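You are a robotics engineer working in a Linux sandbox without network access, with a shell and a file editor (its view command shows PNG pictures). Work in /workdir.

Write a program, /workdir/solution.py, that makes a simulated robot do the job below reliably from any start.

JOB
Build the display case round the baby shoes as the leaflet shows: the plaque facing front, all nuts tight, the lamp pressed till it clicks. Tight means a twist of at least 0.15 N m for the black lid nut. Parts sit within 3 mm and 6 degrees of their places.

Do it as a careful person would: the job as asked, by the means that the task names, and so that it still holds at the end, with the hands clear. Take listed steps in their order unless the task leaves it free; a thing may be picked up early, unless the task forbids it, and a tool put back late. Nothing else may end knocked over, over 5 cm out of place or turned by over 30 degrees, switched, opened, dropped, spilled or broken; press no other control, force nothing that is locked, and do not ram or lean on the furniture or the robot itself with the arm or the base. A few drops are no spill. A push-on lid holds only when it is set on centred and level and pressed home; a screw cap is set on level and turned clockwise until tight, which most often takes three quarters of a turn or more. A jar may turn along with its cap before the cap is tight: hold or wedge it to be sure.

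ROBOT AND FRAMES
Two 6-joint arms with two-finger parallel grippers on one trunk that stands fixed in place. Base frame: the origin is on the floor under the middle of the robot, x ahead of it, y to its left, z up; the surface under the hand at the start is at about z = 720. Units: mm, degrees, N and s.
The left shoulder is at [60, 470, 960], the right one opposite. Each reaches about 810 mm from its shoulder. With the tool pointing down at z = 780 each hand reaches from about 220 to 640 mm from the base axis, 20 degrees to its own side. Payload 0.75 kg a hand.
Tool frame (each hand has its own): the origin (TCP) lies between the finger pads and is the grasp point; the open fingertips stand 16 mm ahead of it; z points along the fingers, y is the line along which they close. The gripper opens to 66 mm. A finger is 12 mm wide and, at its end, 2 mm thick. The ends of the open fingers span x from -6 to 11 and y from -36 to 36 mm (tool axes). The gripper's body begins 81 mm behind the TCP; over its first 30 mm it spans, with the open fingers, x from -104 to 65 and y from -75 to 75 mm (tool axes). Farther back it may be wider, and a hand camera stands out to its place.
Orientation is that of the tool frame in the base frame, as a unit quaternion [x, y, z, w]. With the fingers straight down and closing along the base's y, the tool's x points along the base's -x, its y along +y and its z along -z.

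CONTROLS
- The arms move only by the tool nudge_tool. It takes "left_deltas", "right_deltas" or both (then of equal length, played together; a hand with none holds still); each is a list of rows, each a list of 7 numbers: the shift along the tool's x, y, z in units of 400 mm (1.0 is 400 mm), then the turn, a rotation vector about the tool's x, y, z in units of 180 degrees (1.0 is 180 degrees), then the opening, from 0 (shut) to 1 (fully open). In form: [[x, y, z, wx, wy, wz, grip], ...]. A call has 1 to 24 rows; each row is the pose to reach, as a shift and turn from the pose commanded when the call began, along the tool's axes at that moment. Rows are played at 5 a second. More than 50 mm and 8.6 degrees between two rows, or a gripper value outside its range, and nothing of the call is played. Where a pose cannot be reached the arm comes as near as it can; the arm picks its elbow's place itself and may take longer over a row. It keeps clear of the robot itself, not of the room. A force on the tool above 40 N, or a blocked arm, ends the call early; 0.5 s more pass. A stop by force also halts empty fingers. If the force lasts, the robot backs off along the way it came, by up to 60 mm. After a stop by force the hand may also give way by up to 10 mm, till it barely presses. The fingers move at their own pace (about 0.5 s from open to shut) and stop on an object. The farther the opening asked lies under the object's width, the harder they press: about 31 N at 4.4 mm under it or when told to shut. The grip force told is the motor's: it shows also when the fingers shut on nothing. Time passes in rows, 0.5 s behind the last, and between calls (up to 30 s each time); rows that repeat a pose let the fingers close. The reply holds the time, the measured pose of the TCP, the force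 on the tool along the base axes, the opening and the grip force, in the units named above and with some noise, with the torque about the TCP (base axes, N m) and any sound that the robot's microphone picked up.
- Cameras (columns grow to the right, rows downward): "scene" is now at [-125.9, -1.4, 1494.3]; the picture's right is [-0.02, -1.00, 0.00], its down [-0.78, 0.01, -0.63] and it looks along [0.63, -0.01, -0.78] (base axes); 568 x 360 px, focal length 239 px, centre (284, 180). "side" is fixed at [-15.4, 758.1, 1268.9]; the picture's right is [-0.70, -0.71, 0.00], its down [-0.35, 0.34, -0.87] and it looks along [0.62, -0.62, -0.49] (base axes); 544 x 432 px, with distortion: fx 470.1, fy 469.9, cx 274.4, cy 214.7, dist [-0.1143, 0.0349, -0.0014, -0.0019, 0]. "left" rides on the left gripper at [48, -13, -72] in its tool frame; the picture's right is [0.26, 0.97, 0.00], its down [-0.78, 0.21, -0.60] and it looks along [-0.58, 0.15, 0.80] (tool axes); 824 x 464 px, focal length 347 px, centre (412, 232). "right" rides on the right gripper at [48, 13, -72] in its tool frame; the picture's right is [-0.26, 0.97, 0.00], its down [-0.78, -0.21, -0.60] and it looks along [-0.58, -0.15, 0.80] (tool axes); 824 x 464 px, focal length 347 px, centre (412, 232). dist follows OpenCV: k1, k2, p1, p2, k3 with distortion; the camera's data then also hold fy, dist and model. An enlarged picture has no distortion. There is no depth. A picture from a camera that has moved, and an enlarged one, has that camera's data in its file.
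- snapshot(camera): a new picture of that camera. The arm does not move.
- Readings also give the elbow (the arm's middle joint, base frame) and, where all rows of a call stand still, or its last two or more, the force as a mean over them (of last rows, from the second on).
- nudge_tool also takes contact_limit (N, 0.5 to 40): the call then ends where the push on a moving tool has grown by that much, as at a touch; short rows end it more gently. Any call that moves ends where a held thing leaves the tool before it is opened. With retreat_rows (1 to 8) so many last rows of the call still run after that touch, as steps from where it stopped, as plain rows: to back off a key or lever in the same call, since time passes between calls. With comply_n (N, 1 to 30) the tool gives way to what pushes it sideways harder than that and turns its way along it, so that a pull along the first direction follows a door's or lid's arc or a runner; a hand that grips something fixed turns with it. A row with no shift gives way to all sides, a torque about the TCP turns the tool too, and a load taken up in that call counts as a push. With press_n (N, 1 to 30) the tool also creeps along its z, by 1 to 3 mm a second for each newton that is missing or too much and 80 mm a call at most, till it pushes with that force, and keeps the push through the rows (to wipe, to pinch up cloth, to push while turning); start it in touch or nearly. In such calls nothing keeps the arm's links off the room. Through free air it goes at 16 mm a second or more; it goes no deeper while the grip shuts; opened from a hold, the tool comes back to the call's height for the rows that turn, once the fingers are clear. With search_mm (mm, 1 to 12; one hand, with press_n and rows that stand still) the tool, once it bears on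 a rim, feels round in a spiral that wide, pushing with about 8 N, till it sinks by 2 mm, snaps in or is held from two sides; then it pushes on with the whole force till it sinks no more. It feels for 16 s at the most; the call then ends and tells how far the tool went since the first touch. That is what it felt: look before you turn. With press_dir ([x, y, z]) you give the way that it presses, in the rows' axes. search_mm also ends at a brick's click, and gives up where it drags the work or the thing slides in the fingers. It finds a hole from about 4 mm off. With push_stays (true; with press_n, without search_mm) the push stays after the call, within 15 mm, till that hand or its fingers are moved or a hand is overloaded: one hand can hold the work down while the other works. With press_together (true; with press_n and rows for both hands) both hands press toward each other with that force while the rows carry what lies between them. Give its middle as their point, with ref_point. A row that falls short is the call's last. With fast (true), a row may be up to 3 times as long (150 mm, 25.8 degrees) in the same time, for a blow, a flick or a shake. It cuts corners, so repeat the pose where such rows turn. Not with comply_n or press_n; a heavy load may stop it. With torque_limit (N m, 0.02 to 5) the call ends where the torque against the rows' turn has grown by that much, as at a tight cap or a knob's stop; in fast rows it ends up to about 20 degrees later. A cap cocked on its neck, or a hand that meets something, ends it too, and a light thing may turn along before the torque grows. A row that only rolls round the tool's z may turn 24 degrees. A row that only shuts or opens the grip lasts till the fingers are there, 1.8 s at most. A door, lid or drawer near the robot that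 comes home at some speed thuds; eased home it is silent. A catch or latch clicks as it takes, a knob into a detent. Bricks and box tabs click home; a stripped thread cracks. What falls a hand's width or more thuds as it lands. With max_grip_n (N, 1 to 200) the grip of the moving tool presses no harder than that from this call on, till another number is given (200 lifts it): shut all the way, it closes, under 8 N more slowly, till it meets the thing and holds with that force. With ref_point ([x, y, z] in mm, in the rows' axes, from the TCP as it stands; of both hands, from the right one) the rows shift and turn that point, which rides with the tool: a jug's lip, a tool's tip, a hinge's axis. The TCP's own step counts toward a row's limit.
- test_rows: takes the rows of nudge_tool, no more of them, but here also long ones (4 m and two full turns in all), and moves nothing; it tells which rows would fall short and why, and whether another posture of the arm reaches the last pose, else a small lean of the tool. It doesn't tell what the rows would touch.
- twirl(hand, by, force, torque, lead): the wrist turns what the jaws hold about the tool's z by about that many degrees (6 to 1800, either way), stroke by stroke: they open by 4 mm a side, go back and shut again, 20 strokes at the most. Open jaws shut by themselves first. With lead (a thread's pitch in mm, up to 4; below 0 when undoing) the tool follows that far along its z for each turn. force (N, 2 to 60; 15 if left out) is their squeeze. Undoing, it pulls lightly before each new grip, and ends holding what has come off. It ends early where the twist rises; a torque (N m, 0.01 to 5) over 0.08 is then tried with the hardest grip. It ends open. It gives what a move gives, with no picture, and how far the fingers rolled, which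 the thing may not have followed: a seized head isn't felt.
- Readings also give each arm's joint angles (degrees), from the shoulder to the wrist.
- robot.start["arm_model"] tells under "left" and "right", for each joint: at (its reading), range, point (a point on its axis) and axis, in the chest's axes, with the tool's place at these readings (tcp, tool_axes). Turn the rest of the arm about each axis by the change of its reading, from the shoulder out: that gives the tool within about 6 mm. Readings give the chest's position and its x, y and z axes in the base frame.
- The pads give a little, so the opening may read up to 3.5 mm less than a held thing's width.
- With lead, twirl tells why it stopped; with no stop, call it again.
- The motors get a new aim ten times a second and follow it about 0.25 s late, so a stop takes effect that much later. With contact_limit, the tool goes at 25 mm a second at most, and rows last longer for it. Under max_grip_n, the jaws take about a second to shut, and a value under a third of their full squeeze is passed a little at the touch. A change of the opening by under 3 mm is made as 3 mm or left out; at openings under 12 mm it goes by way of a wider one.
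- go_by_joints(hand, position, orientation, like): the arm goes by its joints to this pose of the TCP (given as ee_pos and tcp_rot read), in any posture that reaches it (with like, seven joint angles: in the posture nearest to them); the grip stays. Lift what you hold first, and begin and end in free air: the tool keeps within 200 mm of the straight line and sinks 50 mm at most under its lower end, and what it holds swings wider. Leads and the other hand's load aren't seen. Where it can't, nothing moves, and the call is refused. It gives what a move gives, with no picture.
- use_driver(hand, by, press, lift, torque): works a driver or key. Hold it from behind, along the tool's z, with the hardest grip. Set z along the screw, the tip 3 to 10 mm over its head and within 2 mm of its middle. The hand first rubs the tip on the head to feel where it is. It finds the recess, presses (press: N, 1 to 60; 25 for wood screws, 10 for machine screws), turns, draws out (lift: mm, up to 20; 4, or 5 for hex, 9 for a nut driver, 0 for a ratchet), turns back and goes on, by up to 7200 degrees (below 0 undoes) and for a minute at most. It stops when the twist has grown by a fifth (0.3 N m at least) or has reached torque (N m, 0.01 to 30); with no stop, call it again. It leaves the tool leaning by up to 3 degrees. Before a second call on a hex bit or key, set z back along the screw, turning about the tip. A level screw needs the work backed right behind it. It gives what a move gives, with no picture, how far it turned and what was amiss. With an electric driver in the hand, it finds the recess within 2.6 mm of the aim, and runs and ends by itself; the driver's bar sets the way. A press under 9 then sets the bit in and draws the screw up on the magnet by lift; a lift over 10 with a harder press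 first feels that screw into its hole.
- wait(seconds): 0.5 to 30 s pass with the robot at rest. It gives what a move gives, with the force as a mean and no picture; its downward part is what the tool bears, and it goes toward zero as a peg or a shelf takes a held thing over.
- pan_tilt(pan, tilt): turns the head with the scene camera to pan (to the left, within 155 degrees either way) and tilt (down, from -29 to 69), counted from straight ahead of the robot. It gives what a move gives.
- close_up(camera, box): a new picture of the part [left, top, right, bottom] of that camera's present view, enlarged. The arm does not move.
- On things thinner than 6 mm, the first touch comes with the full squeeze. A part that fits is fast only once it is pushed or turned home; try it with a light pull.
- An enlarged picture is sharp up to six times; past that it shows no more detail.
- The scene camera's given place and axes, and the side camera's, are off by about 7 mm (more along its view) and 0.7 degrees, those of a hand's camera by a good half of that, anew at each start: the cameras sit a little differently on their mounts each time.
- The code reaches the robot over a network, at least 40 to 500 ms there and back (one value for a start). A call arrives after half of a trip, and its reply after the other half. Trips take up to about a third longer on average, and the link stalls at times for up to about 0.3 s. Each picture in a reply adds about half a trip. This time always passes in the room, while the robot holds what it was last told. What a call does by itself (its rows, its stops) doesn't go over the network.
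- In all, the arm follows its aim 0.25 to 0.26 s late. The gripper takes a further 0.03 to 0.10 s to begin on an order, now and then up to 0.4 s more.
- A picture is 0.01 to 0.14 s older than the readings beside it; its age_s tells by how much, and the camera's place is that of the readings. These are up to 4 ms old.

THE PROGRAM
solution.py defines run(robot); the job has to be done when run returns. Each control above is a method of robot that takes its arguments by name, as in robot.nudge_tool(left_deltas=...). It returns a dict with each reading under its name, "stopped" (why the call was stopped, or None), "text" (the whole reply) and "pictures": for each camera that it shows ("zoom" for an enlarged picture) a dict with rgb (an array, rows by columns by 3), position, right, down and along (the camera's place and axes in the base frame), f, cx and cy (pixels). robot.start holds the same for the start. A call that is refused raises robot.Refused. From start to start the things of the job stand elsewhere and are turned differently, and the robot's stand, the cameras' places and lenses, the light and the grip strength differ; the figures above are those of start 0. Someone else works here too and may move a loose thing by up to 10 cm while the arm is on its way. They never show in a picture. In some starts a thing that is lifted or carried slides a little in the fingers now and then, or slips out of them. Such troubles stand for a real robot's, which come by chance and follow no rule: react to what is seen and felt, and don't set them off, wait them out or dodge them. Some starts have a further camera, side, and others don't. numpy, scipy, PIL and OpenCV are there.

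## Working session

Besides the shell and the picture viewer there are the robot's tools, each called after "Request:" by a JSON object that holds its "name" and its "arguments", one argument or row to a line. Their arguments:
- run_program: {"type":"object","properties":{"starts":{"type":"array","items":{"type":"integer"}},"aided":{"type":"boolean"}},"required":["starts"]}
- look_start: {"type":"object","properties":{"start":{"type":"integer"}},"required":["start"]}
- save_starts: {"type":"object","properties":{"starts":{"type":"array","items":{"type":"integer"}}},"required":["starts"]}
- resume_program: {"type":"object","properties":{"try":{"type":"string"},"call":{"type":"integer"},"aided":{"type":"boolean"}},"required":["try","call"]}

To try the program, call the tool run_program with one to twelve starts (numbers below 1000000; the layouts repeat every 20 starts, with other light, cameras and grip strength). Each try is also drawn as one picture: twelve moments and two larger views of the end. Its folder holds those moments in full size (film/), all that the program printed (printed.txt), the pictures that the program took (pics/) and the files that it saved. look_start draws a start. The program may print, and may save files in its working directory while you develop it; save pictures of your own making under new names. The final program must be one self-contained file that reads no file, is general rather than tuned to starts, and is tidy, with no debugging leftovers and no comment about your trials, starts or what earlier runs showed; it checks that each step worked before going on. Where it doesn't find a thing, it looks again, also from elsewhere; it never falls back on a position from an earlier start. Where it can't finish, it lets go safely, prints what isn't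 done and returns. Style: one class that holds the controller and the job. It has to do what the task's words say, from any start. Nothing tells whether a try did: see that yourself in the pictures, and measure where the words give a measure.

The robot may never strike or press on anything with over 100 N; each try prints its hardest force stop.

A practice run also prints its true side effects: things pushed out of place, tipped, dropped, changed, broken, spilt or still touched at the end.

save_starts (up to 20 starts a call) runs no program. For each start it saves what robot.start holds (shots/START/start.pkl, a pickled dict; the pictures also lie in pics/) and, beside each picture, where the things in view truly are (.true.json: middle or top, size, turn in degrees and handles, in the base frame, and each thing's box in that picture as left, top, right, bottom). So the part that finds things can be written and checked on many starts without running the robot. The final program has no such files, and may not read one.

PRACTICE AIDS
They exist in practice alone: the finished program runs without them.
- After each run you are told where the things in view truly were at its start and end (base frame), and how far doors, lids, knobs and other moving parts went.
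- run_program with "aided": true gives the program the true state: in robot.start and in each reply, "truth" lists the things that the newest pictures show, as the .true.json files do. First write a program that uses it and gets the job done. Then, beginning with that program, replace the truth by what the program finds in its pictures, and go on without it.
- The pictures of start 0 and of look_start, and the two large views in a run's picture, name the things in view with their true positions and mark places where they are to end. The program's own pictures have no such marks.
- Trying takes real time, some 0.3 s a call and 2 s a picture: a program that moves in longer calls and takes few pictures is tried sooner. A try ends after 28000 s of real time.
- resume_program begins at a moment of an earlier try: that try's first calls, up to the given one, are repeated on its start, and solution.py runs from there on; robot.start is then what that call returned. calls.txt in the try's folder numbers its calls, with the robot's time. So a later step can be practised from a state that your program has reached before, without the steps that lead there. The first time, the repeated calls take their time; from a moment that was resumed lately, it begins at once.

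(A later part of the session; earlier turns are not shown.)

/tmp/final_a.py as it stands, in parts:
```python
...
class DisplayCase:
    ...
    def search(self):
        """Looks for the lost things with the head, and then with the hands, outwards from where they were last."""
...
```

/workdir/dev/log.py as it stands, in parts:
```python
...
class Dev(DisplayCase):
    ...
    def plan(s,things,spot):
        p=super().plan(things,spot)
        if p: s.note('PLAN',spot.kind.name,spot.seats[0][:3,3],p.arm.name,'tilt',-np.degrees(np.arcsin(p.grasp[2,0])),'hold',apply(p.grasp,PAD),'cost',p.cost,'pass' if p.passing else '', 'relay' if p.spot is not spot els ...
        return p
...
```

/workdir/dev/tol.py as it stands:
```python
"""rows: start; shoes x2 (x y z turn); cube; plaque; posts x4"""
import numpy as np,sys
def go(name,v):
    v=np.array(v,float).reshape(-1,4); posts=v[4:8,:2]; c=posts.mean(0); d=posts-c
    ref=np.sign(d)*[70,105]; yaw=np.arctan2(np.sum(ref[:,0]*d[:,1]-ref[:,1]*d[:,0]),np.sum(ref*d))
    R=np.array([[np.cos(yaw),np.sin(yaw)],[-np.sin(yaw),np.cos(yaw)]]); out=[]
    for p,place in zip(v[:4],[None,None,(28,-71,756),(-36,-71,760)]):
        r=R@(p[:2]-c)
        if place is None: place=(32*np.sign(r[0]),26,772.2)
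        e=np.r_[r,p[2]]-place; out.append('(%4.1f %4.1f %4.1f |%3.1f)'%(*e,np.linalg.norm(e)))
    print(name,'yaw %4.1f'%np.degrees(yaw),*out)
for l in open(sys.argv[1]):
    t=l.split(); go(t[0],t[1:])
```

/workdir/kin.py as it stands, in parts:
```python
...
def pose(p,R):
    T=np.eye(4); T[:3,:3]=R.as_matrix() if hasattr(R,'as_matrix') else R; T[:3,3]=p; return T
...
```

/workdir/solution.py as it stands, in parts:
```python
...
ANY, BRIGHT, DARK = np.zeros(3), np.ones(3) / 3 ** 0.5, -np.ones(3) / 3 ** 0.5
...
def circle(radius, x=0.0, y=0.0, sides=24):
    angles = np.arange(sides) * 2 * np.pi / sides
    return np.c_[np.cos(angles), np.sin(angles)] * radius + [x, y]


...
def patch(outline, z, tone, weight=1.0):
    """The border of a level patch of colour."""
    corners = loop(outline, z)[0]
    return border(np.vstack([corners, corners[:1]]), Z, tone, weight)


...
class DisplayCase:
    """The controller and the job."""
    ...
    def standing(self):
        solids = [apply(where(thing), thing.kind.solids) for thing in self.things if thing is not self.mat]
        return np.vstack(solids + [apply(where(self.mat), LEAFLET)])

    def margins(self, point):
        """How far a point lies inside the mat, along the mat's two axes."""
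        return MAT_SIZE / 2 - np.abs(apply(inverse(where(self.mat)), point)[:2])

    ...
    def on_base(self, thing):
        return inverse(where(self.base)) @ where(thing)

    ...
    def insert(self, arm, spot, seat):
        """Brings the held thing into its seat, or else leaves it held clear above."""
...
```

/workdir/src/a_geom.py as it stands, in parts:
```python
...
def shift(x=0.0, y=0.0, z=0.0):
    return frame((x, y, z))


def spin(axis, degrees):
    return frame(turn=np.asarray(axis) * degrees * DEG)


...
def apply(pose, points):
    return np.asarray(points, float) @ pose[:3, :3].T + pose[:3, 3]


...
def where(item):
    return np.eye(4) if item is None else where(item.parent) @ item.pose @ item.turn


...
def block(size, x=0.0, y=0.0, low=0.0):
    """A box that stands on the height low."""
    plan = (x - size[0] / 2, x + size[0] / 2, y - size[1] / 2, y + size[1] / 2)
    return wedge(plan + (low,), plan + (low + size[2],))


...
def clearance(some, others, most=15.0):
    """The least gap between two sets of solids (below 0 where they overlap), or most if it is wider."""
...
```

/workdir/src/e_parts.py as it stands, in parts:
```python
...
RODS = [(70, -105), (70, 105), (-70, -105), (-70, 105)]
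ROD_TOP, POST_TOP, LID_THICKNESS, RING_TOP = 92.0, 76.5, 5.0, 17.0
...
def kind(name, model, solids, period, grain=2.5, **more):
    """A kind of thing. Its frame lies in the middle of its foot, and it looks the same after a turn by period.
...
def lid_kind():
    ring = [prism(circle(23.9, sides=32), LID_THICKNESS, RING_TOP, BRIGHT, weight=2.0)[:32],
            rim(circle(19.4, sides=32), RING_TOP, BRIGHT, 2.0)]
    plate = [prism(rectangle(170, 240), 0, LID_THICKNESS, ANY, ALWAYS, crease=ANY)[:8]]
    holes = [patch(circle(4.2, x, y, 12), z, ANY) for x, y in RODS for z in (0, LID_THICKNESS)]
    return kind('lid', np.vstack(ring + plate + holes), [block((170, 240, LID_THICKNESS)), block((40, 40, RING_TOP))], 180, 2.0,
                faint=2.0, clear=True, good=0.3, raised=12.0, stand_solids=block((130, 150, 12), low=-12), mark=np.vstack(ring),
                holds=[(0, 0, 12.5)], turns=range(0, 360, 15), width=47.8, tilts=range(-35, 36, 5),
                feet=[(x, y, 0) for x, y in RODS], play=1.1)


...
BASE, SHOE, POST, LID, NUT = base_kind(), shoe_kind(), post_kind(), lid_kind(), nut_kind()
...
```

```bash
cd /workdir && python3 - <<'E'
p='src/e_parts.py'; s=open(p).read()
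old="""    holes = [patch(circle(4.2, x, y, 12), z, ANY) for x, y in RODS for z in (0, LID_THICKNESS)]
"""
new=old+"""    rests = np.vstack([block((124, 15, 12), 0, y, -12) for y in (-70, 70)])
"""
assert old in s; s=s.replace(old,new)
old="stand_solids=block((130, 150, 12), low=-12),"
assert old in s; s=s.replace(old,"stand_solids=rests,")
open(p,'w').write(s)
E
grep -n "def block" -A8 src/a_geom.py; python3 build.py dev/log.py dev/r1.py; cp solution.py /tmp/devsol.py
cat > /tmp/mc.py <<'E'
import sys,os,glob,pickle,time
import numpy as np
sys.path.insert(0,'/tmp'); import devsol as S
class R:
    Refused=Exception
    start=pickle.load(open('/workdir/shots/0/start.pkl','rb'))
os.makedirs('/tmp/mcw',exist_ok=True); os.chdir('/tmp/mcw')
def load(path):
    j=S.Dev(R()); j.load(path)
    for i,st in enumerate(j.stands):
        if len(st)==1 and np.ptp(st[0],axis=0)[1]>140:
            c=st[0].mean(0); j.stands[i]=S.apply(S.shift(c[0],c[1],c[2]+6),S.LID.stand_solids)
    return j
if __name__=='__main__':
    rng=np.random.default_rng(int(sys.argv[1])); kinds=sys.argv[2].split(','); N=int(sys.argv[3])
    runs=sorted(glob.glob('/workdir/runs/031_*'))
    for run in runs:
        cks=sorted(glob.glob(run+'/ck*.pkl'),key=lambda f:int(f.split('ck')[-1][:-4]))
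        for ck in cks:
            j=load(ck); spot=next((p for st in j.steps for p in st if not p.done),None)
            if spot is None or spot.kind.name not in kinds: continue
            things=[t for t in j.things if t.parent is None and t.kind is spot.kind]
            if not things or (len(things)>1 and spot.kind.name=='nut'): continue
            t=things[0]; home=t.pose; n=0
            for _ in range(200):
                a=rng.uniform(0,2*np.pi); r=rng.uniform(30,100)
                t.pose=S.shift(r*np.cos(a),r*np.sin(a))@home@S.spin(S.Z,rng.uniform(-20,20))
                m=j.margins(t.pose[:3,3]).min()
                if t.pose[0,3]<215 or -t.kind.width<m<t.kind.width/2: continue
                t.pose[2,3]=730 if m>0 else 720
                sol=S.apply(S.shift(z=3)@t.pose,t.kind.solids)
                if S.clearance(sol,np.vstack([j.standing()[:0]]+[S.apply(S.where(o),o.kind.solids) for o in j.things if o is not t and o is not j.mat]+j.stands))<3: continue
                t0=time.process_time(); p=S.DisplayCase.plan(j,[t],spot)
                print(run[-3:],spot.kind.name,t.pose[:3,3].round(),j.on_base(t)[:2,3].round(),'NONE' if p is None else f'{p.arm.name} {p.cost:.1f} '+('relay' if p.spot is not spot else ''),f'{time.process_time()-t0:.0f}s',flush=True)
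                n+=1
                if n>=N: break
E
(timeout 560 python3 /tmp/mc.py 1 nut 5 > /tmp/mc_nut.txt 2>&1 &) ; timeout 560 python3 /tmp/mc.py 2 lamp 5 > /tmp/mc_lamp.txt 2>&1; sleep 1; cat /tmp/mc_nut.txt /tmp/mc_lamp.txt
```

```text
104:def block(size, x=0.0, y=0.0, low=0.0):
105-    """A box that stands on the height low."""
106-    plan = (x - size[0] / 2, x + size[0] / 2, y - size[1] / 2, y + size[1] / 2)
107-    return wedge(plan + (low,), plan + (low + size[2],))
108-
109-
110-def face_normals(solids):
111-    faces = np.array([[0, 2, 6, 4], [0, 1, 5, 4], [0, 1, 3, 2], [1, 3, 7, 5], [2, 3, 7, 6], [4, 5, 7, 6]])
112-    corners = solids[:, faces]
2134 lines
352 nut [270. 492. 720.] [-169.  387.] left 2.2  1s
352 nut [416. 482. 730.] [-23. 377.] left 2.1  0s
352 nut [394. 447. 730.] [-45. 342.] left 2.1  1s
352 nut [326. 574. 720.] [-113.  469.] left 2.1  1s
352 nut [380. 545. 720.] [-58. 440.] left 2.2  0s
353 nut [316. 236. 730.] [-86. 296.] left 2.1  1s
353 nut [321. 214. 730.] [-80. 274.] left 2.1  1s
353 nut [393. 190. 730.] [ -8. 251.] left 2.1  1s
353 nut [397. 202. 730.] [ -4. 263.] left 2.1  1s
353 nut [263. 169. 720.] [-138.  228.] left 2.7  2s
354 nut [378. 259. 730.] [-13. 353.] left 2.1  1s
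354 nut [336. 147. 730.] [-56. 241.] left 2.1  1s
354 nut [339. 222. 730.] [-53. 317.] left 2.1  1s
354 nut [385. 119. 730.] [ -8. 213.] left 2.2  1s
354 nut [322. 219. 730.] [-70. 314.] left 2.1  1s
355 nut [317. 191. 730.] [-87. 199.] left 2.2  1s
355 nut [349. 351. 730.] [-56. 360.] left 2.1  1s
355 nut [373. 269. 730.] [-32. 278.] left 2.1  1s
355 nut [380. 241. 730.] [-24. 250.] left 2.1  1s
355 nut [409. 290. 730.] [  5. 299.] left 2.1  0s
356 nut [388. 156. 730.] [-25. 259.] left 2.1  1s
356 nut [362. 207. 730.] [-51. 310.] left 2.1  1s
356 nut [374. 285. 730.] [-40. 388.] left 2.1  1s
356 nut [330. 197. 730.] [-83. 300.] left 2.1  1s
356 nut [393. 239. 730.] [-20. 342.] left 2.1  0s
357 nut [341. 326. 730.] [ -8. 331.] left 2.1  1s
357 nut [271. 206. 730.] [-79. 211.] left 2.2  1s
357 nut [333. 226. 730.] [-17. 230.] left 2.1  1s
357 nut [330. 279. 730.] [-19. 284.] left 2.1  1s
357 nut [326. 302. 730.] [-23. 307.] left 2.1  1s
358 nut [345. 322. 730.] [-92. 266.] left 2.1  1s
358 nut [290. 396. 720.] [-145.  341.] left 2.1  1s
358 nut [281. 313. 720.] [-155.  259.] left 2.1  1s
358 nut [392. 387. 730.] [-44. 330.] left 2.1  1s
358 nut [440. 344. 730.] [  4. 286.] left 2.1  0s
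359 nut [388. 373. 730.] [-65. 321.] left 2.1  0s
359 nut [360. 384. 730.] [-93. 332.] left 2.1  1s
359 nut [299. 441. 720.] [-154.  389.] left 2.1  1s
359 nut [392. 378. 730.] [-61. 326.] left 2.1  0s
359 nut [441. 432. 730.] [-12. 380.] left 2.1  0s
360 nut [449. 472. 730.] [-56. 362.] left 2.1  0s
360 nut [448. 557. 720.] [-57. 447.] left 2.1  0s
360 nut [457. 456. 730.] [-46. 346.] left 2.1  0s
360 nut [406. 558. 720.] [-100.  447.] left 2.1  0s
360 nut [456. 599. 720.] [-49. 488.] left 2.1  0s
361 nut [316. 275. 730.] [-38. 359.] left 2.1  1s
361 nut [315. 262. 730.] [-38. 345.] left 2.1  1s
361 nut [265. 221. 730.] [-88. 305.] left 2.1  1s
361 nut [363. 156. 730.] [  9. 240.] left 2.1  1s
361 nut [389. 200. 730.] [ 36. 284.] left 2.1  1s
362 nut [369. 517. 730.] [-48. 395.] left 2.1  1s
362 nut [253. 464. 720.] [-162.  337.] left 2.5  0s
362 nut [267. 580. 720.] [-153.  454.] left 2.1  1s
362 nut [268. 535. 720.] [-150.  409.] left 2.3  1s
362 nut [256. 572. 720.] [-163.  446.] left 2.3  1s
363 nut [442. 279. 730.] [-20. 278.] left 2.1  0s
363 nut [477. 385. 730.] [ 14. 385.] left 2.1  0s
363 nut [400. 275. 730.] [-62. 273.] left 2.1  0s
363 nut [432. 350. 730.] [-31. 349.] left 2.1  0s
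363 nut [427. 395. 730.] [-36. 394.] left 2.1  0s
352 lamp [280. 427. 720.] [-159.  322.] left 2.0  1s
352 lamp [248. 517. 720.] [-190.  412.] left 2.4  1s
352 lamp [253. 413. 720.] [-186.  308.] left 2.3  1s
352 lamp [285. 512. 720.] [-154.  408.] left 2.0  1s
352 lamp [226. 479. 720.] [-213.  374.] left 3.1  3s
353 lamp [356. 200. 730.] [-45. 260.] left 2.0  1s
353 lamp [243. 147. 720.] [-157.  205.] left 2.0  1s
353 lamp [355. 132. 730.] [-45. 192.] left 2.1  1s
353 lamp [240. 137. 720.] [-161.  195.] left 2.0  1s
353 lamp [349. 150. 730.] [-51. 210.] left 2.0  1s
354 lamp [324. 172. 730.] [-65. 267.] left 2.1  1s
354 lamp [226.  91. 720.] [-164.  188.] right 2.9  8s
354 lamp [325. 140. 730.] [-65. 235.] left 2.1  1s
354 lamp [335. 129. 730.] [-55. 224.] left 2.1  1s
354 lamp [329. 153. 730.] [-61. 249.] left 2.1  1s
355 lamp [252. 157. 720.] [-151.  165.] left 2.2  2s
355 lamp [245. 129. 720.] [-158.  137.] left 2.4  2s
355 lamp [316. 154. 730.] [-87. 162.] left 2.5  2s
355 lamp [375. 194. 730.] [-28. 203.] left 2.1  1s
355 lamp [323. 187. 730.] [-80. 195.] left 2.1  2s
356 lamp [250. 345. 720.] [-166.  445.] left 2.8  3s
356 lamp [326. 243. 730.] [-88. 345.] left 2.2  1s
356 lamp [221. 275. 720.] [-194.  375.] left 3.7  8s
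356 lamp [248. 289. 720.] [-167.  390.] left 2.8  3s
356 lamp [340. 288. 730.] [-75. 390.] left 2.2  0s
357 lamp [ 406. -476.  720.] [  52. -473.] right 1.2  1s
357 lamp [ 487. -398.  730.] [ 133. -395.] right 1.2  1s
357 lamp [ 394. -366.  730.] [  41. -362.] right 1.1  1s
357 lamp [ 431. -481.  720.] [  77. -478.] right 1.1  1s
357 lamp [ 450. -357.  730.] [  97. -354.] right 1.2  1s
358 lamp [377. 215. 730.] [-62. 158.] left 1.8  1s
358 lamp [349. 285. 730.] [-88. 228.] left 1.4  1s
358 lamp [370. 281. 730.] [-68. 224.] left 1.4  1s
358 lamp [400. 213. 730.] [-39. 156.] left 1.9  1s
358 lamp [381. 272. 730.] [-57. 215.] left 1.4  1s
359 lamp [428. 293. 730.] [-26. 241.] left 1.7  1s
359 lamp [401. 320. 730.] [-52. 268.] left 1.7  1s
359 lamp [279. 220. 720.] [-174.  168.] left 1.8  1s
359 lamp [303. 264. 720.] [-151.  212.] left 1.7  1s
359 lamp [300. 272. 720.] [-153.  220.] left 1.7  1s
360 lamp [453. 320. 730.] [-49. 210.] left 1.5  1s
360 lamp [477. 303. 730.] [-25. 192.] left 1.5  1s
360 lamp [464. 359. 730.] [-38. 248.] left 1.5  1s
360 lamp [420. 317. 730.] [-82. 206.] left 1.5  1s
360 lamp [482. 292. 730.] [-19. 181.] left 1.6  1s
362 lamp [354. 328. 730.] [-56. 205.] left 1.8  1s
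362 lamp [248. 324. 720.] [-161.  197.] left 2.5  1s
362 lamp [235. 333. 720.] [-175.  205.] left 3.0  4s
362 lamp [254. 361. 720.] [-157.  233.] left 2.4  1s
362 lamp [245. 318. 720.] [-164.  191.] left 2.6  2s
363 lamp [382. 220. 730.] [-80. 219.] left 1.8  1s
363 lamp [374. 209. 730.] [-87. 208.] left 1.9  1s
363 lamp [455. 216. 730.] [ -7. 215.] left 1.8  1s
363 lamp [386. 215. 730.] [-75. 214.] left 1.9  1s
363 lamp [434. 194. 730.] [-27. 193.] left 1.9  1s
```

```bash
cd /workdir && (timeout 560 python3 /tmp/mc.py 3 shoe 4 > /tmp/mc_shoe.txt 2>&1 &) ; timeout 560 python3 /tmp/mc.py 4 cube,post 3 > /tmp/mc_cube.txt 2>&1; sleep 45; wc -l /tmp/mc_shoe.txt /tmp/mc_cube.txt; grep -E "NONE|relay|Error" /tmp/mc_shoe.txt /tmp/mc_cube.txt; awk '{for(i=1;i<=NF;i++) if(($i=="left"||$i=="right") && $(i+1)>6) print}' /tmp/mc_shoe.txt /tmp/mc_cube.txt; grep -hE "is not where it was" runs/0{24,27,31}*/printed.txt | sort | uniq -c
```

```text
   96 /tmp/mc_shoe.txt
  180 /tmp/mc_cube.txt
  276 total
/tmp/mc_shoe.txt:352 shoe [ 377. -221.  730.] [ -68. -327.] NONE 1s
/tmp/mc_shoe.txt:363 shoe [ 484. -217.  730.] [  24. -217.] NONE 1s
/tmp/mc_shoe.txt:363 shoe [ 490. -205.  730.] [  31. -206.] NONE 1s
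/tmp/mc_cube.txt:352 post [648.  68. 720.] [206. -41.] NONE 1s
/tmp/mc_cube.txt:352 post [594. -16. 730.] [ 151. -124.] right 6.6 relay 2s
/tmp/mc_cube.txt:356 post [642. -60. 720.] [230.  45.] NONE 1s
/tmp/mc_cube.txt:356 post [577.  35. 730.] [164. 139.] left 4.9 relay 1s
/tmp/mc_cube.txt:357 cube [ 456. -167.  730.] [ 102. -161.] NONE 5s
/tmp/mc_cube.txt:357 cube [ 449. -186.  730.] [  95. -181.] NONE 6s
/tmp/mc_cube.txt:357 post [591.  41. 720.] [238.  46.] NONE 5s
/tmp/mc_cube.txt:357 post [588.  33. 720.] [235.  38.] NONE 7s
/tmp/mc_cube.txt:358 post [673.  -6. 720.] [230. -65.] NONE 0s
/tmp/mc_cube.txt:358 post [658.  11. 720.] [215. -48.] NONE 0s
/tmp/mc_cube.txt:359 post [661. 208. 720.] [206. 155.] left 5.2 relay 1s
/tmp/mc_cube.txt:359 post [694. 122. 720.] [240.  70.] NONE 1s
/tmp/mc_cube.txt:360 cube [ 569. -341.  720.] [  65. -454.] right 7.1 relay 0s
/tmp/mc_cube.txt:360 cube [ 618. -283.  730.] [ 115. -396.] right 7.3 relay 0s
/tmp/mc_cube.txt:360 cube [ 601. -253.  730.] [  98. -365.] right 7.9 relay 0s
/tmp/mc_cube.txt:360 post [721. -42. 720.] [ 220. -155.] NONE 0s
/tmp/mc_cube.txt:360 post [705.  56. 720.] [205. -57.] NONE 0s
/tmp/mc_cube.txt:360 post [703.  70. 720.] [203. -43.] NONE 0s
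/tmp/mc_cube.txt:360 post [721.  17. 720.] [221. -96.] NONE 0s
/tmp/mc_cube.txt:360 post [663.  -6. 730.] [ 162. -119.] right 12.6 relay 1s
/tmp/mc_cube.txt:360 post [730.  34. 720.] [229. -78.] NONE 0s
/tmp/mc_cube.txt:360 post [653. -26. 730.] [ 152. -138.] right 11.0 relay 1s
/tmp/mc_cube.txt:361 post [ 585. -143.  720.] [232. -62.] NONE 6s
/tmp/mc_cube.txt:362 post [650.  18. 720.] [ 234. -107.] NONE 3s
/tmp/mc_cube.txt:362 post [514. -10. 730.] [  98. -133.] right 4.2 relay 1s
/tmp/mc_cube.txt:362 post [659.  40. 720.] [244. -86.] NONE 2s
/tmp/mc_cube.txt:362 post [642.  -5. 720.] [ 226. -131.] NONE 5s
/tmp/mc_cube.txt:363 post [565.  93. 730.] [105.  93.] left 7.2 relay 2s
/tmp/mc_cube.txt:363 post [684.  60. 720.] [224.  59.] NONE 1s
/tmp/mc_cube.txt:363 post [667. -26. 720.] [207. -26.] NONE 2s
352 shoe [ 377. -162.  730.] [ -67. -268.] right 6.3  1s
352 shoe [ 286. -168.  720.] [-158. -273.] right 6.2  2s
353 shoe [ 382. -323.  730.] [ -14. -263.] right 12.7  1s
353 shoe [ 411. -268.  730.] [  16. -207.] right 6.6  1s
354 shoe [ 241. -350.  720.] [-156. -251.] right 10.3  2s
357 shoe [ 302. -277.  730.] [ -52. -272.] right 11.5  1s
358 shoe [ 283. -197.  720.] [-162. -253.] left 7.7  2s
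360 shoe [ 444. -217.  730.] [ -59. -328.] right 8.6  1s
360 shoe [ 337. -147.  720.] [-165. -257.] right 9.4  1s
360 shoe [ 481. -143.  730.] [ -21. -255.] right 7.4  1s
362 shoe [260. -70. 720.] [-157. -189.] left 11.3  3s
363 shoe [ 465. -190.  730.] [   5. -191.] right 11.8  1s
363 shoe [ 449. -199.  730.] [ -10. -200.] right 10.6  1s
352 post [660.  79. 720.] [218. -30.] left 6.8  1s
352 post [594. -16. 730.] [ 151. -124.] right 6.6 relay 2s
357 post [578.  44. 720.] [225.  48.] left 7.8  3s
358 post [643.  31. 720.] [200. -28.] left 8.3  1s
359 post [671.  64. 720.] [217.  11.] left 8.9  1s
360 cube [ 569. -341.  720.] [  65. -454.] right 7.1 relay 0s
360 cube [ 618. -283.  730.] [ 115. -396.] right 7.3 relay 0s
360 cube [ 601. -253.  730.] [  98. -365.] right 7.9 relay 0s
360 post [650. -35. 730.] [ 149. -148.] right 9.2  1s
360 post [613.  64. 730.] [112. -49.] left 7.0  0s
360 post [663.  -6. 730.] [ 162. -119.] right 12.6 relay 1s
360 post [668.  95. 730.] [168. -17.] left 6.5  1s
360 post [653. -26. 730.] [ 152. -138.] right 11.0 relay 1s
363 post [582. -15. 730.] [122. -15.] left 7.9  2s
363 post [565.  93. 730.] [105.  93.] left 7.2 relay 2s
      1 Setback: the base is not where it was.
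      4 Setback: the cube is not where it was.
      1 Setback: the green panel is not where it was.
      4 Setback: the nut is not where it was.
      2 Setback: the shoe is not where it was.
```

```bash
cd /workdir && cat > dev/end031.txt <<'E'
352 415 126 772 0 481 125 772 0 475 28 756 0 411 29 760 0 517 -6 0 0 518 203 0 0 377 -5 0 0 378 205 0 0
353 365 -23 772 0 429 -23 772 0 423 -122 756 0 359 -121 760 0 469 54 0 0 328 56 0 0 325 -155 0 0 465 -157 0 0
354 362 -71 772 0 426 -69 772 0 423 -168 756 0 360 -169 760 0 323 7 0 0 326 -203 0 0 463 9 0 0 466 -201 0 0
355 365 26 772 0 429 27 772 0 424 -71 756 0 360 -71 760 0 467 104 0 0 327 106 0 0 326 -105 0 0 466 -106 0 0
356 363 -73 772 0 427 -74 772 0 423 -171 756 0 359 -170 760 0 326 6 0 0 325 -204 0 0 466 5 0 0 465 -205 0 0
357 313 29 772 0 377 29 772 0 374 -69 756 0 310 -70 760 0 415 107 0 0 275 107 0 0 276 -104 0 0 415 -103 0 0
358 413 77 772 0 480 77 772 0 476 -19 756 0 412 -19 760 0 518 -53 0 0 515 158 0 0 375 156 0 0 378 -55 0 0
359 414 77 772 0 479 77 772 0 474 -21 756 0 411 -21 760 0 517 155 0 0 377 -55 0 0 377 155 0 0 517 -55 0 0
360 467 124 772 0 529 124 772 0 523 27 756 0 460 28 760 0 569 202 0 0 425 -5 0 0 564 -8 0 0 429 205 0 0
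361 315 -75 772 0 379 -74 772 0 374 -172 756 0 311 -171 760 0 279 5 0 0 277 -205 0 0 419 4 0 0 416 -207 0 0
362 353 128 772 0 419 124 772 0 409 27 756 0 344 30 760 0 448 -10 0 0 461 200 0 0 308 -1 0 0 321 209 0 0
363 480 27 772 0 417 27 772 0 475 -72 756 0 411 -71 760 0 519 104 0 0 377 -105 0 0 379 106 0 0 517 -105 0 0
E
python3 dev/tol.py dev/end031.txt; for s in 356 358; do grep -nE "SETBACK|PLAN|released" runs/031_start$s/log.txt | head -12; done; for d in runs/031_*; do echo $d $(grep -E "stroke" $d/log.txt | wc -l) $(grep -E "press " $d/log.txt | tail -1); done
```

```text
352 yaw -0.4 (-0.7  0.5 -0.2 |0.9) ( 1.3 -0.0 -0.2 |1.3) (-0.0 -0.1  0.0 |0.1) (-0.0  0.5  0.0 |0.5)
353 yaw -0.9 (-0.2  1.0 -0.2 |1.0) (-0.2  2.0 -0.2 |2.0) (-0.6 -0.1  0.0 |0.6) (-0.6 -0.1  0.0 |0.6)
354 yaw  0.8 (-0.1  0.5 -0.2 |0.5) (-0.1  1.5 -0.2 |1.6) (-0.5 -0.4  0.0 |0.7) ( 0.5 -0.5  0.0 |0.7)
355 yaw -0.4 ( 0.3  0.0 -0.2 |0.4) ( 0.3  1.5 -0.2 |1.5) (-0.0  0.4  0.0 |0.4) (-0.0  0.0  0.0 |0.0)
356 yaw -0.3 (-0.6  0.3 -0.2 |0.7) (-0.6 -0.3 -0.2 |0.7) (-0.1 -0.3  0.0 |0.4) (-0.1  0.3  0.0 |0.3)
357 yaw  0.2 (-0.2  1.3 -0.2 |1.4) (-0.2  1.2 -0.2 |1.2) ( 0.6  0.2  0.0 |0.6) ( 0.6 -0.7  0.0 |0.9)
358 yaw  0.8 (-1.1 -0.0 -0.2 |1.2) ( 1.9 -1.0 -0.2 |2.1) ( 0.5  0.1  0.0 |0.5) ( 0.5  1.0  0.0 |1.1)
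359 yaw  0.0 (-1.0  1.0 -0.2 |1.4) ( 0.0  1.0 -0.2 |1.0) (-1.0  0.0  0.0 |1.0) ( 0.0  0.0  0.0 |0.0)
360 yaw -1.2 ( 1.7 -1.1 -0.2 |2.1) (-0.3  0.2 -0.2 |0.4) (-0.2  0.1  0.0 |0.2) ( 0.8 -0.3  0.0 |0.8)
361 yaw -0.7 (-1.0 -0.6 -0.2 |1.2) (-1.1  1.1 -0.2 |1.5) (-0.9  0.1  0.0 |0.9) ( 0.1  0.3  0.0 |0.3)
362 yaw -3.6 (-1.2  0.5 -0.2 |1.3) ( 0.9  0.6 -0.2 |1.1) ( 1.0  0.2  0.0 |1.0) (-0.1 -0.9  0.0 |0.9)
363 yaw -0.5 (-0.2  1.3 -0.2 |1.3) ( 0.8  0.7 -0.2 |1.1) (-0.4 -0.8  0.0 |0.8) (-0.4 -0.3  0.0 |0.5)
36:[30 t55] PLAN shoe [32. 26. -3.] right tilt 0.0 hold [ 0.  0. 14.] cost 0.46  
59:[55 t80] released [ 1.4  0.7  1.1  2.  -0.7 -0.1]
60:[55 t80] SETBACK the shoe does not sit in its place
62:[57 t82] PLAN shoe [32. 26. -3.] right tilt -5.0 hold [ 0.   0.  14.5] cost 0.91  
87:[89 t115] released [-1.1 -1.3  0.2 -0.5  0.8  0.4]
88:[89 t115] PLAN shoe [-32.  26.  -3.] right tilt 0.0 hold [ 0.  0. 14.] cost 1.68  
111:[115 t143] released [-0.2  0.2 -0.1 -0.3 -0.7  0. ]
112:[115 t143] PLAN cube [ 28. -71.  -8.] right tilt -10.0 hold [ 0.  0. 18.] cost 0.92  
139:[153 t184] released [ 0.   0.1 -0.   1.  -0.4 -0.1]
140:[153 t184] PLAN plaque [-36. -71.  -8.] right tilt -15.0 hold [-10.    0.   22.5] cost 0.64  
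162:[181 t212] released [ 1.   0.4 -0.8  0.1 -1.1 -0.6]
163:[181 t212] PLAN post [  70.  -105.    -5.2] right tilt 0.0 hold [ 0.  0. 55.] cost 0.11  
36:[30 t54] PLAN shoe [32. 26. -3.] right tilt -35.0 hold [15.   0.  16.8] cost 3.98  
57:[60 t91] released [ 0.4  2.2  2.7  0.9 -3.6 -0. ]
58:[60 t91] SETBACK the shoe does not sit in its place
60:[62 t93] PLAN shoe [32. 26. -3.] left tilt 5.0 hold [ 0.   0.  14.5] cost 0.71  
83:[89 t122] released [ 1.5 -1.8 -0.2 -1.  -1.  -0.1]
84:[89 t122] PLAN shoe [-32.  26.  -3.] right tilt -20.0 hold [15.   0.  15.9] cost 4.11  
90:[100 t139] SETBACK the shoe slipped out of the fingers
94:[111 t145] PLAN shoe [-32.  26.  -3.] right tilt 20.0 hold [15.   0.  15.9] cost 4.69  
117:[136 t175] released [-1.4 -0.6 -0.3 -0.3 -0.4 -0.3]
118:[136 t175] PLAN cube [ 28. -71.  -8.] right tilt 15.0 hold [ 0.   0.  18.5] cost 2.2  
141:[162 t203] released [-1.  -0.3  1.9 -0.3 -0.2  0.3]
142:[162 t203] PLAN plaque [-36. -71.  -8.] right tilt 0.0 hold [ 0.  0. 21.] cost 1.1  
runs/031_start352 53 [1125 t1474] press 20 [-0.7 0.7 2.5 0. -0. 0.2] [3.3, -1.9, 25.4] clicks 1
runs/031_start353 48 [1113 t1593] press 20 [-0.8 -2. 1. 0.3 -0.1 0. ] [-0.4, -0.8, 26.0] clicks 1
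runs/031_start354 51 [1081 t1456] press 20 [-1.3 -1.1 1.4 0.1 -0.1 0.1] [-2.1, -2.3, 23.8] clicks 1
runs/031_start355 48 [1061 t1610] press 20 [-1.9 2.5 0.6 -0.2 0.1 0.2] [0.2, -1.1, 25.1] clicks 1
runs/031_start356 50 [1106 t1514] press 20 [-0.2 -0. 2.1 0.1 0.1 -0.2] [2.0, 1.4, 26.2] clicks 1
runs/031_start357 48 [1102 t1655] press 20 [-1.5 -0.8 1.4 0.2 -0.2 0.2] [1.4, -4.1, 28.0] clicks 1
runs/031_start358 59 [1216 t1598] press 20 [-0.2 -0.5 2.1 0.1 -0.2 -0.1] [0.0, 1.2, 23.7] clicks 1
runs/031_start359 50 [1129 t1866] press 20 [-0.3 -0.4 2.8 -0. -0. -0. ] [3.0, -5.0, 23.5] clicks 1
runs/031_start360 57 [1198 t1688] press 20 [-0.7 0.6 1.7 -0.1 0.2 0.3] [4.0, -4.0, 25.5] clicks 1
runs/031_start361 36
runs/031_start362 50 [1078 t1578] press 20 [ 0.6 0.3 2.8 0.1 -0.1 0.1] [0.1, -1.5, 23.6] clicks 1
runs/031_start363 51 [1125 t1570] press 20 [ 0. -0.4 0.2 0.1 0.2 0.1] [-1.1, 1.0, 25.6] clicks 1
```

```bash
cd /workdir && python3 - <<'E'
import re,glob
for d in sorted(glob.glob('runs/031_*')):
    L=open(d+'/log.txt').read().splitlines(); out=[]; cur=None
    for l in L:
        if 'TURN' in l: cur=[]; out.append((l.split('TURN')[1].split('rows')[0].strip(),cur))
        if '  stroke' in l:
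            m=re.search(r'stroke (\S+) (\S+) z',l); t=re.findall(r'\[([^\]]*)\]',l)[-1].split()
            cur.append((float(m[1]),float(m[2]),float(t[2])))
    print(d[-3:],' | '.join(f"{n} {len(c)}st {c[-1][1]:.0f}° tw {[x[2] for x in c[-3:]]}" if c else n+' none' for n,c in out))
E
sed -n '/748:/p' /dev/null; awk 'NR>=748 && NR<=1300' runs/031_start361/log.txt | grep -E "hop|lower|watch|SETBACK|closed" | cut -c1-190 | head -70
```

```text
352 right tilt -35.0 17st 1538° tw [-0.08, 0.3, 0.38] | left tilt -0.0 12st 1497° tw [-0.25, 0.47, 0.4] | right tilt -0.0 12st 1504° tw [-0.23, 0.44, 0.39] | left tilt -0.0 12st 1506° tw [-0.18, 0.44, 0.41]
353 right tilt -0.0 12st 1485° tw [-0.17, 0.25, 0.36] | left tilt -5.0 12st 1501° tw [-0.32, 0.45, 0.43] | right tilt -0.0 12st 1491° tw [-0.27, 0.44, 0.42] | left tilt -0.0 12st 1491° tw [-0.09, 0.4, 0.37]
354 right tilt -0.0 12st 1498° tw [-0.25, 0.41, 0.4] | left tilt -25.0 15st 1513° tw [-0.2, 0.43, 0.34] | right tilt -0.0 12st 1524° tw [-0.19, 0.33, 0.26] | right tilt -0.0 12st 1506° tw [-0.18, 0.39, 0.43]
355 right tilt -0.0 12st 1532° tw [-0.18, 0.42, 0.42] | left tilt -0.0 12st 1490° tw [-0.19, 0.35, 0.38] | right tilt -0.0 12st 1494° tw [-0.25, 0.42, 0.44] | left tilt -0.0 12st 1504° tw [-0.26, 0.35, 0.38]
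356 right tilt -0.0 12st 1502° tw [-0.28, 0.53, 0.51] | right tilt -30.0 14st 1489° tw [-0.29, 0.41, 0.41] | right tilt -0.0 12st 1492° tw [-0.3, 0.58, 0.51] | left tilt -0.0 12st 1492° tw [-0.19, 0.35, 0.37]
357 right tilt -0.0 12st 1488° tw [-0.28, 0.38, 0.4] | left tilt -0.0 12st 1522° tw [-0.3, 0.29, 0.23] | right tilt -0.0 12st 1493° tw [-0.23, 0.44, 0.38] | left tilt -0.0 12st 1498° tw [-0.18, 0.28, 0.35]
358 right tilt -25.0 14st 1566° tw [0.35, 0.26, 0.29] | left tilt -0.0 12st 1506° tw [-0.2, 0.34, 0.3] | right tilt -0.0 12st 1528° tw [0.3, 0.35, 0.31] | left tilt -0.0 21st 1787° tw [0.16, 0.19, 0.15]
359 right tilt -25.0 14st 1507° tw [-0.31, 0.28, 0.44] | left tilt -0.0 12st 1489° tw [-0.32, 0.56, 0.54] | right tilt -0.0 12st 1502° tw [-0.31, 0.4, 0.38] | left tilt -0.0 12st 1513° tw [-0.28, 0.32, 0.26]
360 right tilt -45.0 21st 1610° tw [0.29, 0.27, 0.2] | left tilt -0.0 12st 1520° tw [-0.25, 0.32, 0.27] | right tilt -15.0 12st 1523° tw [-0.31, 0.37, 0.3] | left tilt -0.0 12st 1497° tw [-0.21, 0.27, 0.29]
361 right tilt -0.0 12st 1509° tw [-0.29, 0.4, 0.45] | right tilt -20.0 none | left tilt -20.0 12st 1506° tw [-0.31, 0.4, 0.38] | right tilt -0.0 12st 1528° tw [0.37, 0.47, 0.48]
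362 left tilt -25.0 14st 1520° tw [-0.27, 0.35, 0.38] | left tilt -0.0 12st 1530° tw [0.31, 0.31, 0.35] | left tilt -0.0 12st 1485° tw [-0.28, 0.35, 0.33] | left tilt -0.0 12st 1515° tw [-0.3, 0.21, 0.19]
363 right tilt -10.0 12st 1489° tw [-0.3, 0.27, 0.45] | left tilt -5.0 15st 1602° tw [-0.19, 0.34, 0.31] | right tilt -0.0 12st 1503° tw [-0.31, 0.35, 0.37] | left tilt -0.0 12st 1516° tw [-0.37, 0.28, 0.27]
[522 t524]   closed off [ 0.  -0.6 -0.9  0.2 -0.1  0.1] gap 3.0 force 33.6 [0.7 0.  0. ]
[527 t530]   watch (array([112.7, 236.4,  88.2]), array([125. ,  -8.2, 930.7]))
[543 t541]   hop 0 aim [ 0. -0.] landed [-0.6  1.6  2.8] F [0.6, 0.8, 2.6] grip [ 0.4 -0.1 -2.2 -0.2 -1.3  0.3]
[549 t544]   hop 1 aim [ 0. -0.] landed [-0.3  0.4  0.7] F [0.2, 0.9, 1.9] grip [ 0.3 -0.2 -2.3 -0.2 -1.4  0.3]
[555 t547]   hop 0 aim [0. 0.] landed [-0.1  0.4  0.3] F [3.3, 6.3, -2.4] grip [ 0.1 -0.2 -2.4 -0.1 -1.3  0.4]
[559 t549]   lower 58.22 [-0.5  1.3 57.3 -0.1  0.  -0.1] F [0.6, 1.2, 0.5]
[563 t551]   lower 46.08 [-0.1  1.3 46.6  0.1 -0.1 -0.1] F [-0.2, 0.6, 1.3]
[567 t553]   lower 33.93 [-0.4  0.7 33.7  0.   0.  -0.1] F [0.2, 0.2, 1.7]
[571 t554]   lower 21.79 [-0.2  1.3 21.5  0.3 -0.  -0. ] F [0.7, 1.6, 1.9]
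[575 t556]   lower 9.64 [-0.   1.4  9.3  0.3 -0.  -0.1] F [-0.2, 0.9, 1.9]
[579 t558]   lower -2.5 [0.1 1.3 3.1 0.4 0.1 0. ] F [-0.2, -0.1, 11.1]
[583 t559]   lower -7.5 [ 0.2  1.6  3.   0.4 -0.   0. ] F [-2.7, -3.2, 21.5]
[594 t567]   hop 0 aim [0. 0.] landed [ 1.2  0.2 -0.4] F [-0.1, -0.6, 1.5] grip [-1.1 -0.1 -4.4 -0.2 -1.1  0.4]
[600 t570]   hop 0 aim [0. 0.] landed [-0.9 -0.  -0. ] F [3.4, 7.4, -2.3] grip [-1.1 -0.1 -4.3 -0.1 -1.2  0.5]
[604 t572]   lower 58.28 [-0.9  1.3 58.9 -0.1  0.1  0.2] F [0.0, 2.1, 2.2]
[608 t574]   lower 46.13 [-0.8  1.4 46.8 -0.1  0.2  0.1] F [0.1, 3.1, 1.9]
[612 t576]   lower 33.97 [-0.5  1.4 33.5 -0.1  0.2  0.1] F [1.4, 1.8, 1.3]
[616 t577]   lower 21.81 [-0.5  1.5 21.5  0.1  0.1  0.1] F [0.9, 1.8, 1.7]
[620 t579]   lower 9.66 [-0.5  1.3 10.1  0.2  0.2  0. ] F [-0.7, 2.5, 2.3]
[624 t581]   lower -2.5 [-0.3  1.6  2.7  0.4  0.   0.2] F [0.1, 1.9, 10.1]
[628 t582]   lower -7.5 [-0.1  2.2  3.   0.6 -0.   0.3] F [-1.7, -2.1, 21.8]
[639 t590]   hop 0 aim [ 0. -0.] landed [-1.   0.4 -0.6] F [0.4, 0.8, 1.1] grip [-1.4 -0.  -4.9 -0.2 -1.1  0.5]
[645 t593]   hop 0 aim [ 0. -0.] landed [ 0.5 -0.3  7.1] F [2.3, 6.4, 1.9] grip [-1.5 -0.  -4.8 -0.2  1.2  0.6]
[651 t596]   hop 1 aim [-0.5 -0. ] landed [-1.3  0.5  0.9] F [2.8, 6.4, -0.8] grip [-1.5 -0.  -4.7 -0.2  1.2  0.5]
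[655 t598]   lower 58.84 [-0.8  1.5 60.  -0.   0.3  0.2] F [0.0, 2.3, 1.5]
[659 t600]   lower 46.57 [-0.4  1.4 47.5  0.   0.2 -0. ] F [-0.9, 0.9, 1.5]
[663 t602]   lower 34.3 [-0.2  1.4 35.6  0.3  0.1 -0.1] F [-0.5, 2.3, 2.1]
[667 t604]   lower 22.04 [-0.2  1.5 22.8  0.3  0.2 -0.2] F [-0.9, 1.6, 2.2]
[671 t605]   lower 9.77 [-0.2  1.4  9.9  0.4  0.  -0.2] F [-0.1, 1.7, 1.2]
[675 t607]   lower -2.5 [ 0.1  2.3  2.9  0.5 -0.2  0.1] F [-0.7, 0.3, 11.1]
[679 t609]   lower -7.5 [ 0.1  2.5  3.3  0.5 -0.3  0.2] F [-3.8, -3.6, 20.2]
[690 t616]   hop 0 aim [0. 0.] landed [-1.  -0.2 -0.6] F [-1.0, -0.6, 1.1] grip [-1.8  0.  -5.2 -0.2  1.5  0.4]
[696 t620]   hop 0 aim [ 0. -0.] landed [-1.7  0.7 -0.1] F [2.5, 7.3, -2.1] grip [-1.9 -0.  -5.  -0.2  1.5  0.5]
[700 t621]   lower 58.24 [-0.7  1.6 59.2  0.2 -0.   0.3] F [0.8, 1.9, 2.7]
[704 t623]   lower 46.09 [-0.4  1.6 46.5  0.2  0.1  0.1] F [-0.2, 0.7, 1.7]
[708 t625]   lower 33.94 [-0.4  1.6 34.9  0.1  0.1 -0.2] F [-0.4, 1.0, 1.4]
[712 t627]   lower 21.79 [-0.2  1.6 22.3  0.4 -0.  -0.1] F [0.7, 1.0, 1.9]
[716 t629]   lower 9.65 [-0.1  2.5 10.7  0.7 -0.1  0.1] F [0.8, 2.5, 1.6]
[720 t630]   lower -2.5 [ 0.3  2.7  3.1  0.3 -0.5 -0. ] F [-3.0, -2.3, 7.7]
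[724 t632]   lower -7.5 [ 0.2  2.8  3.5  0.4 -0.5  0.1] F [-3.6, -3.2, 21.5]
[725 t636] SETBACK the long pane does not go in
[739 t650]   hop 0 aim [-0. -0.] landed [1.9 0.4 5.1] F [-5.8, -2.0, 9.8] grip [-0.4  0.1 -2.7 -0.7  2.5  0.4]
[744 t653]   hop 1 aim [-0. -0.] landed [ 0.2  0.  -1.4] F [-2.0, 0.7, 2.8] grip [-0.2  0.1 -2.1 -0.3  2.5  0.4]
[747 t655]   lower -2.5 [ 0.8  0.4  0.3  0.  -0.2 -0. ] F [-1.7, -0.3, 6.4]
```

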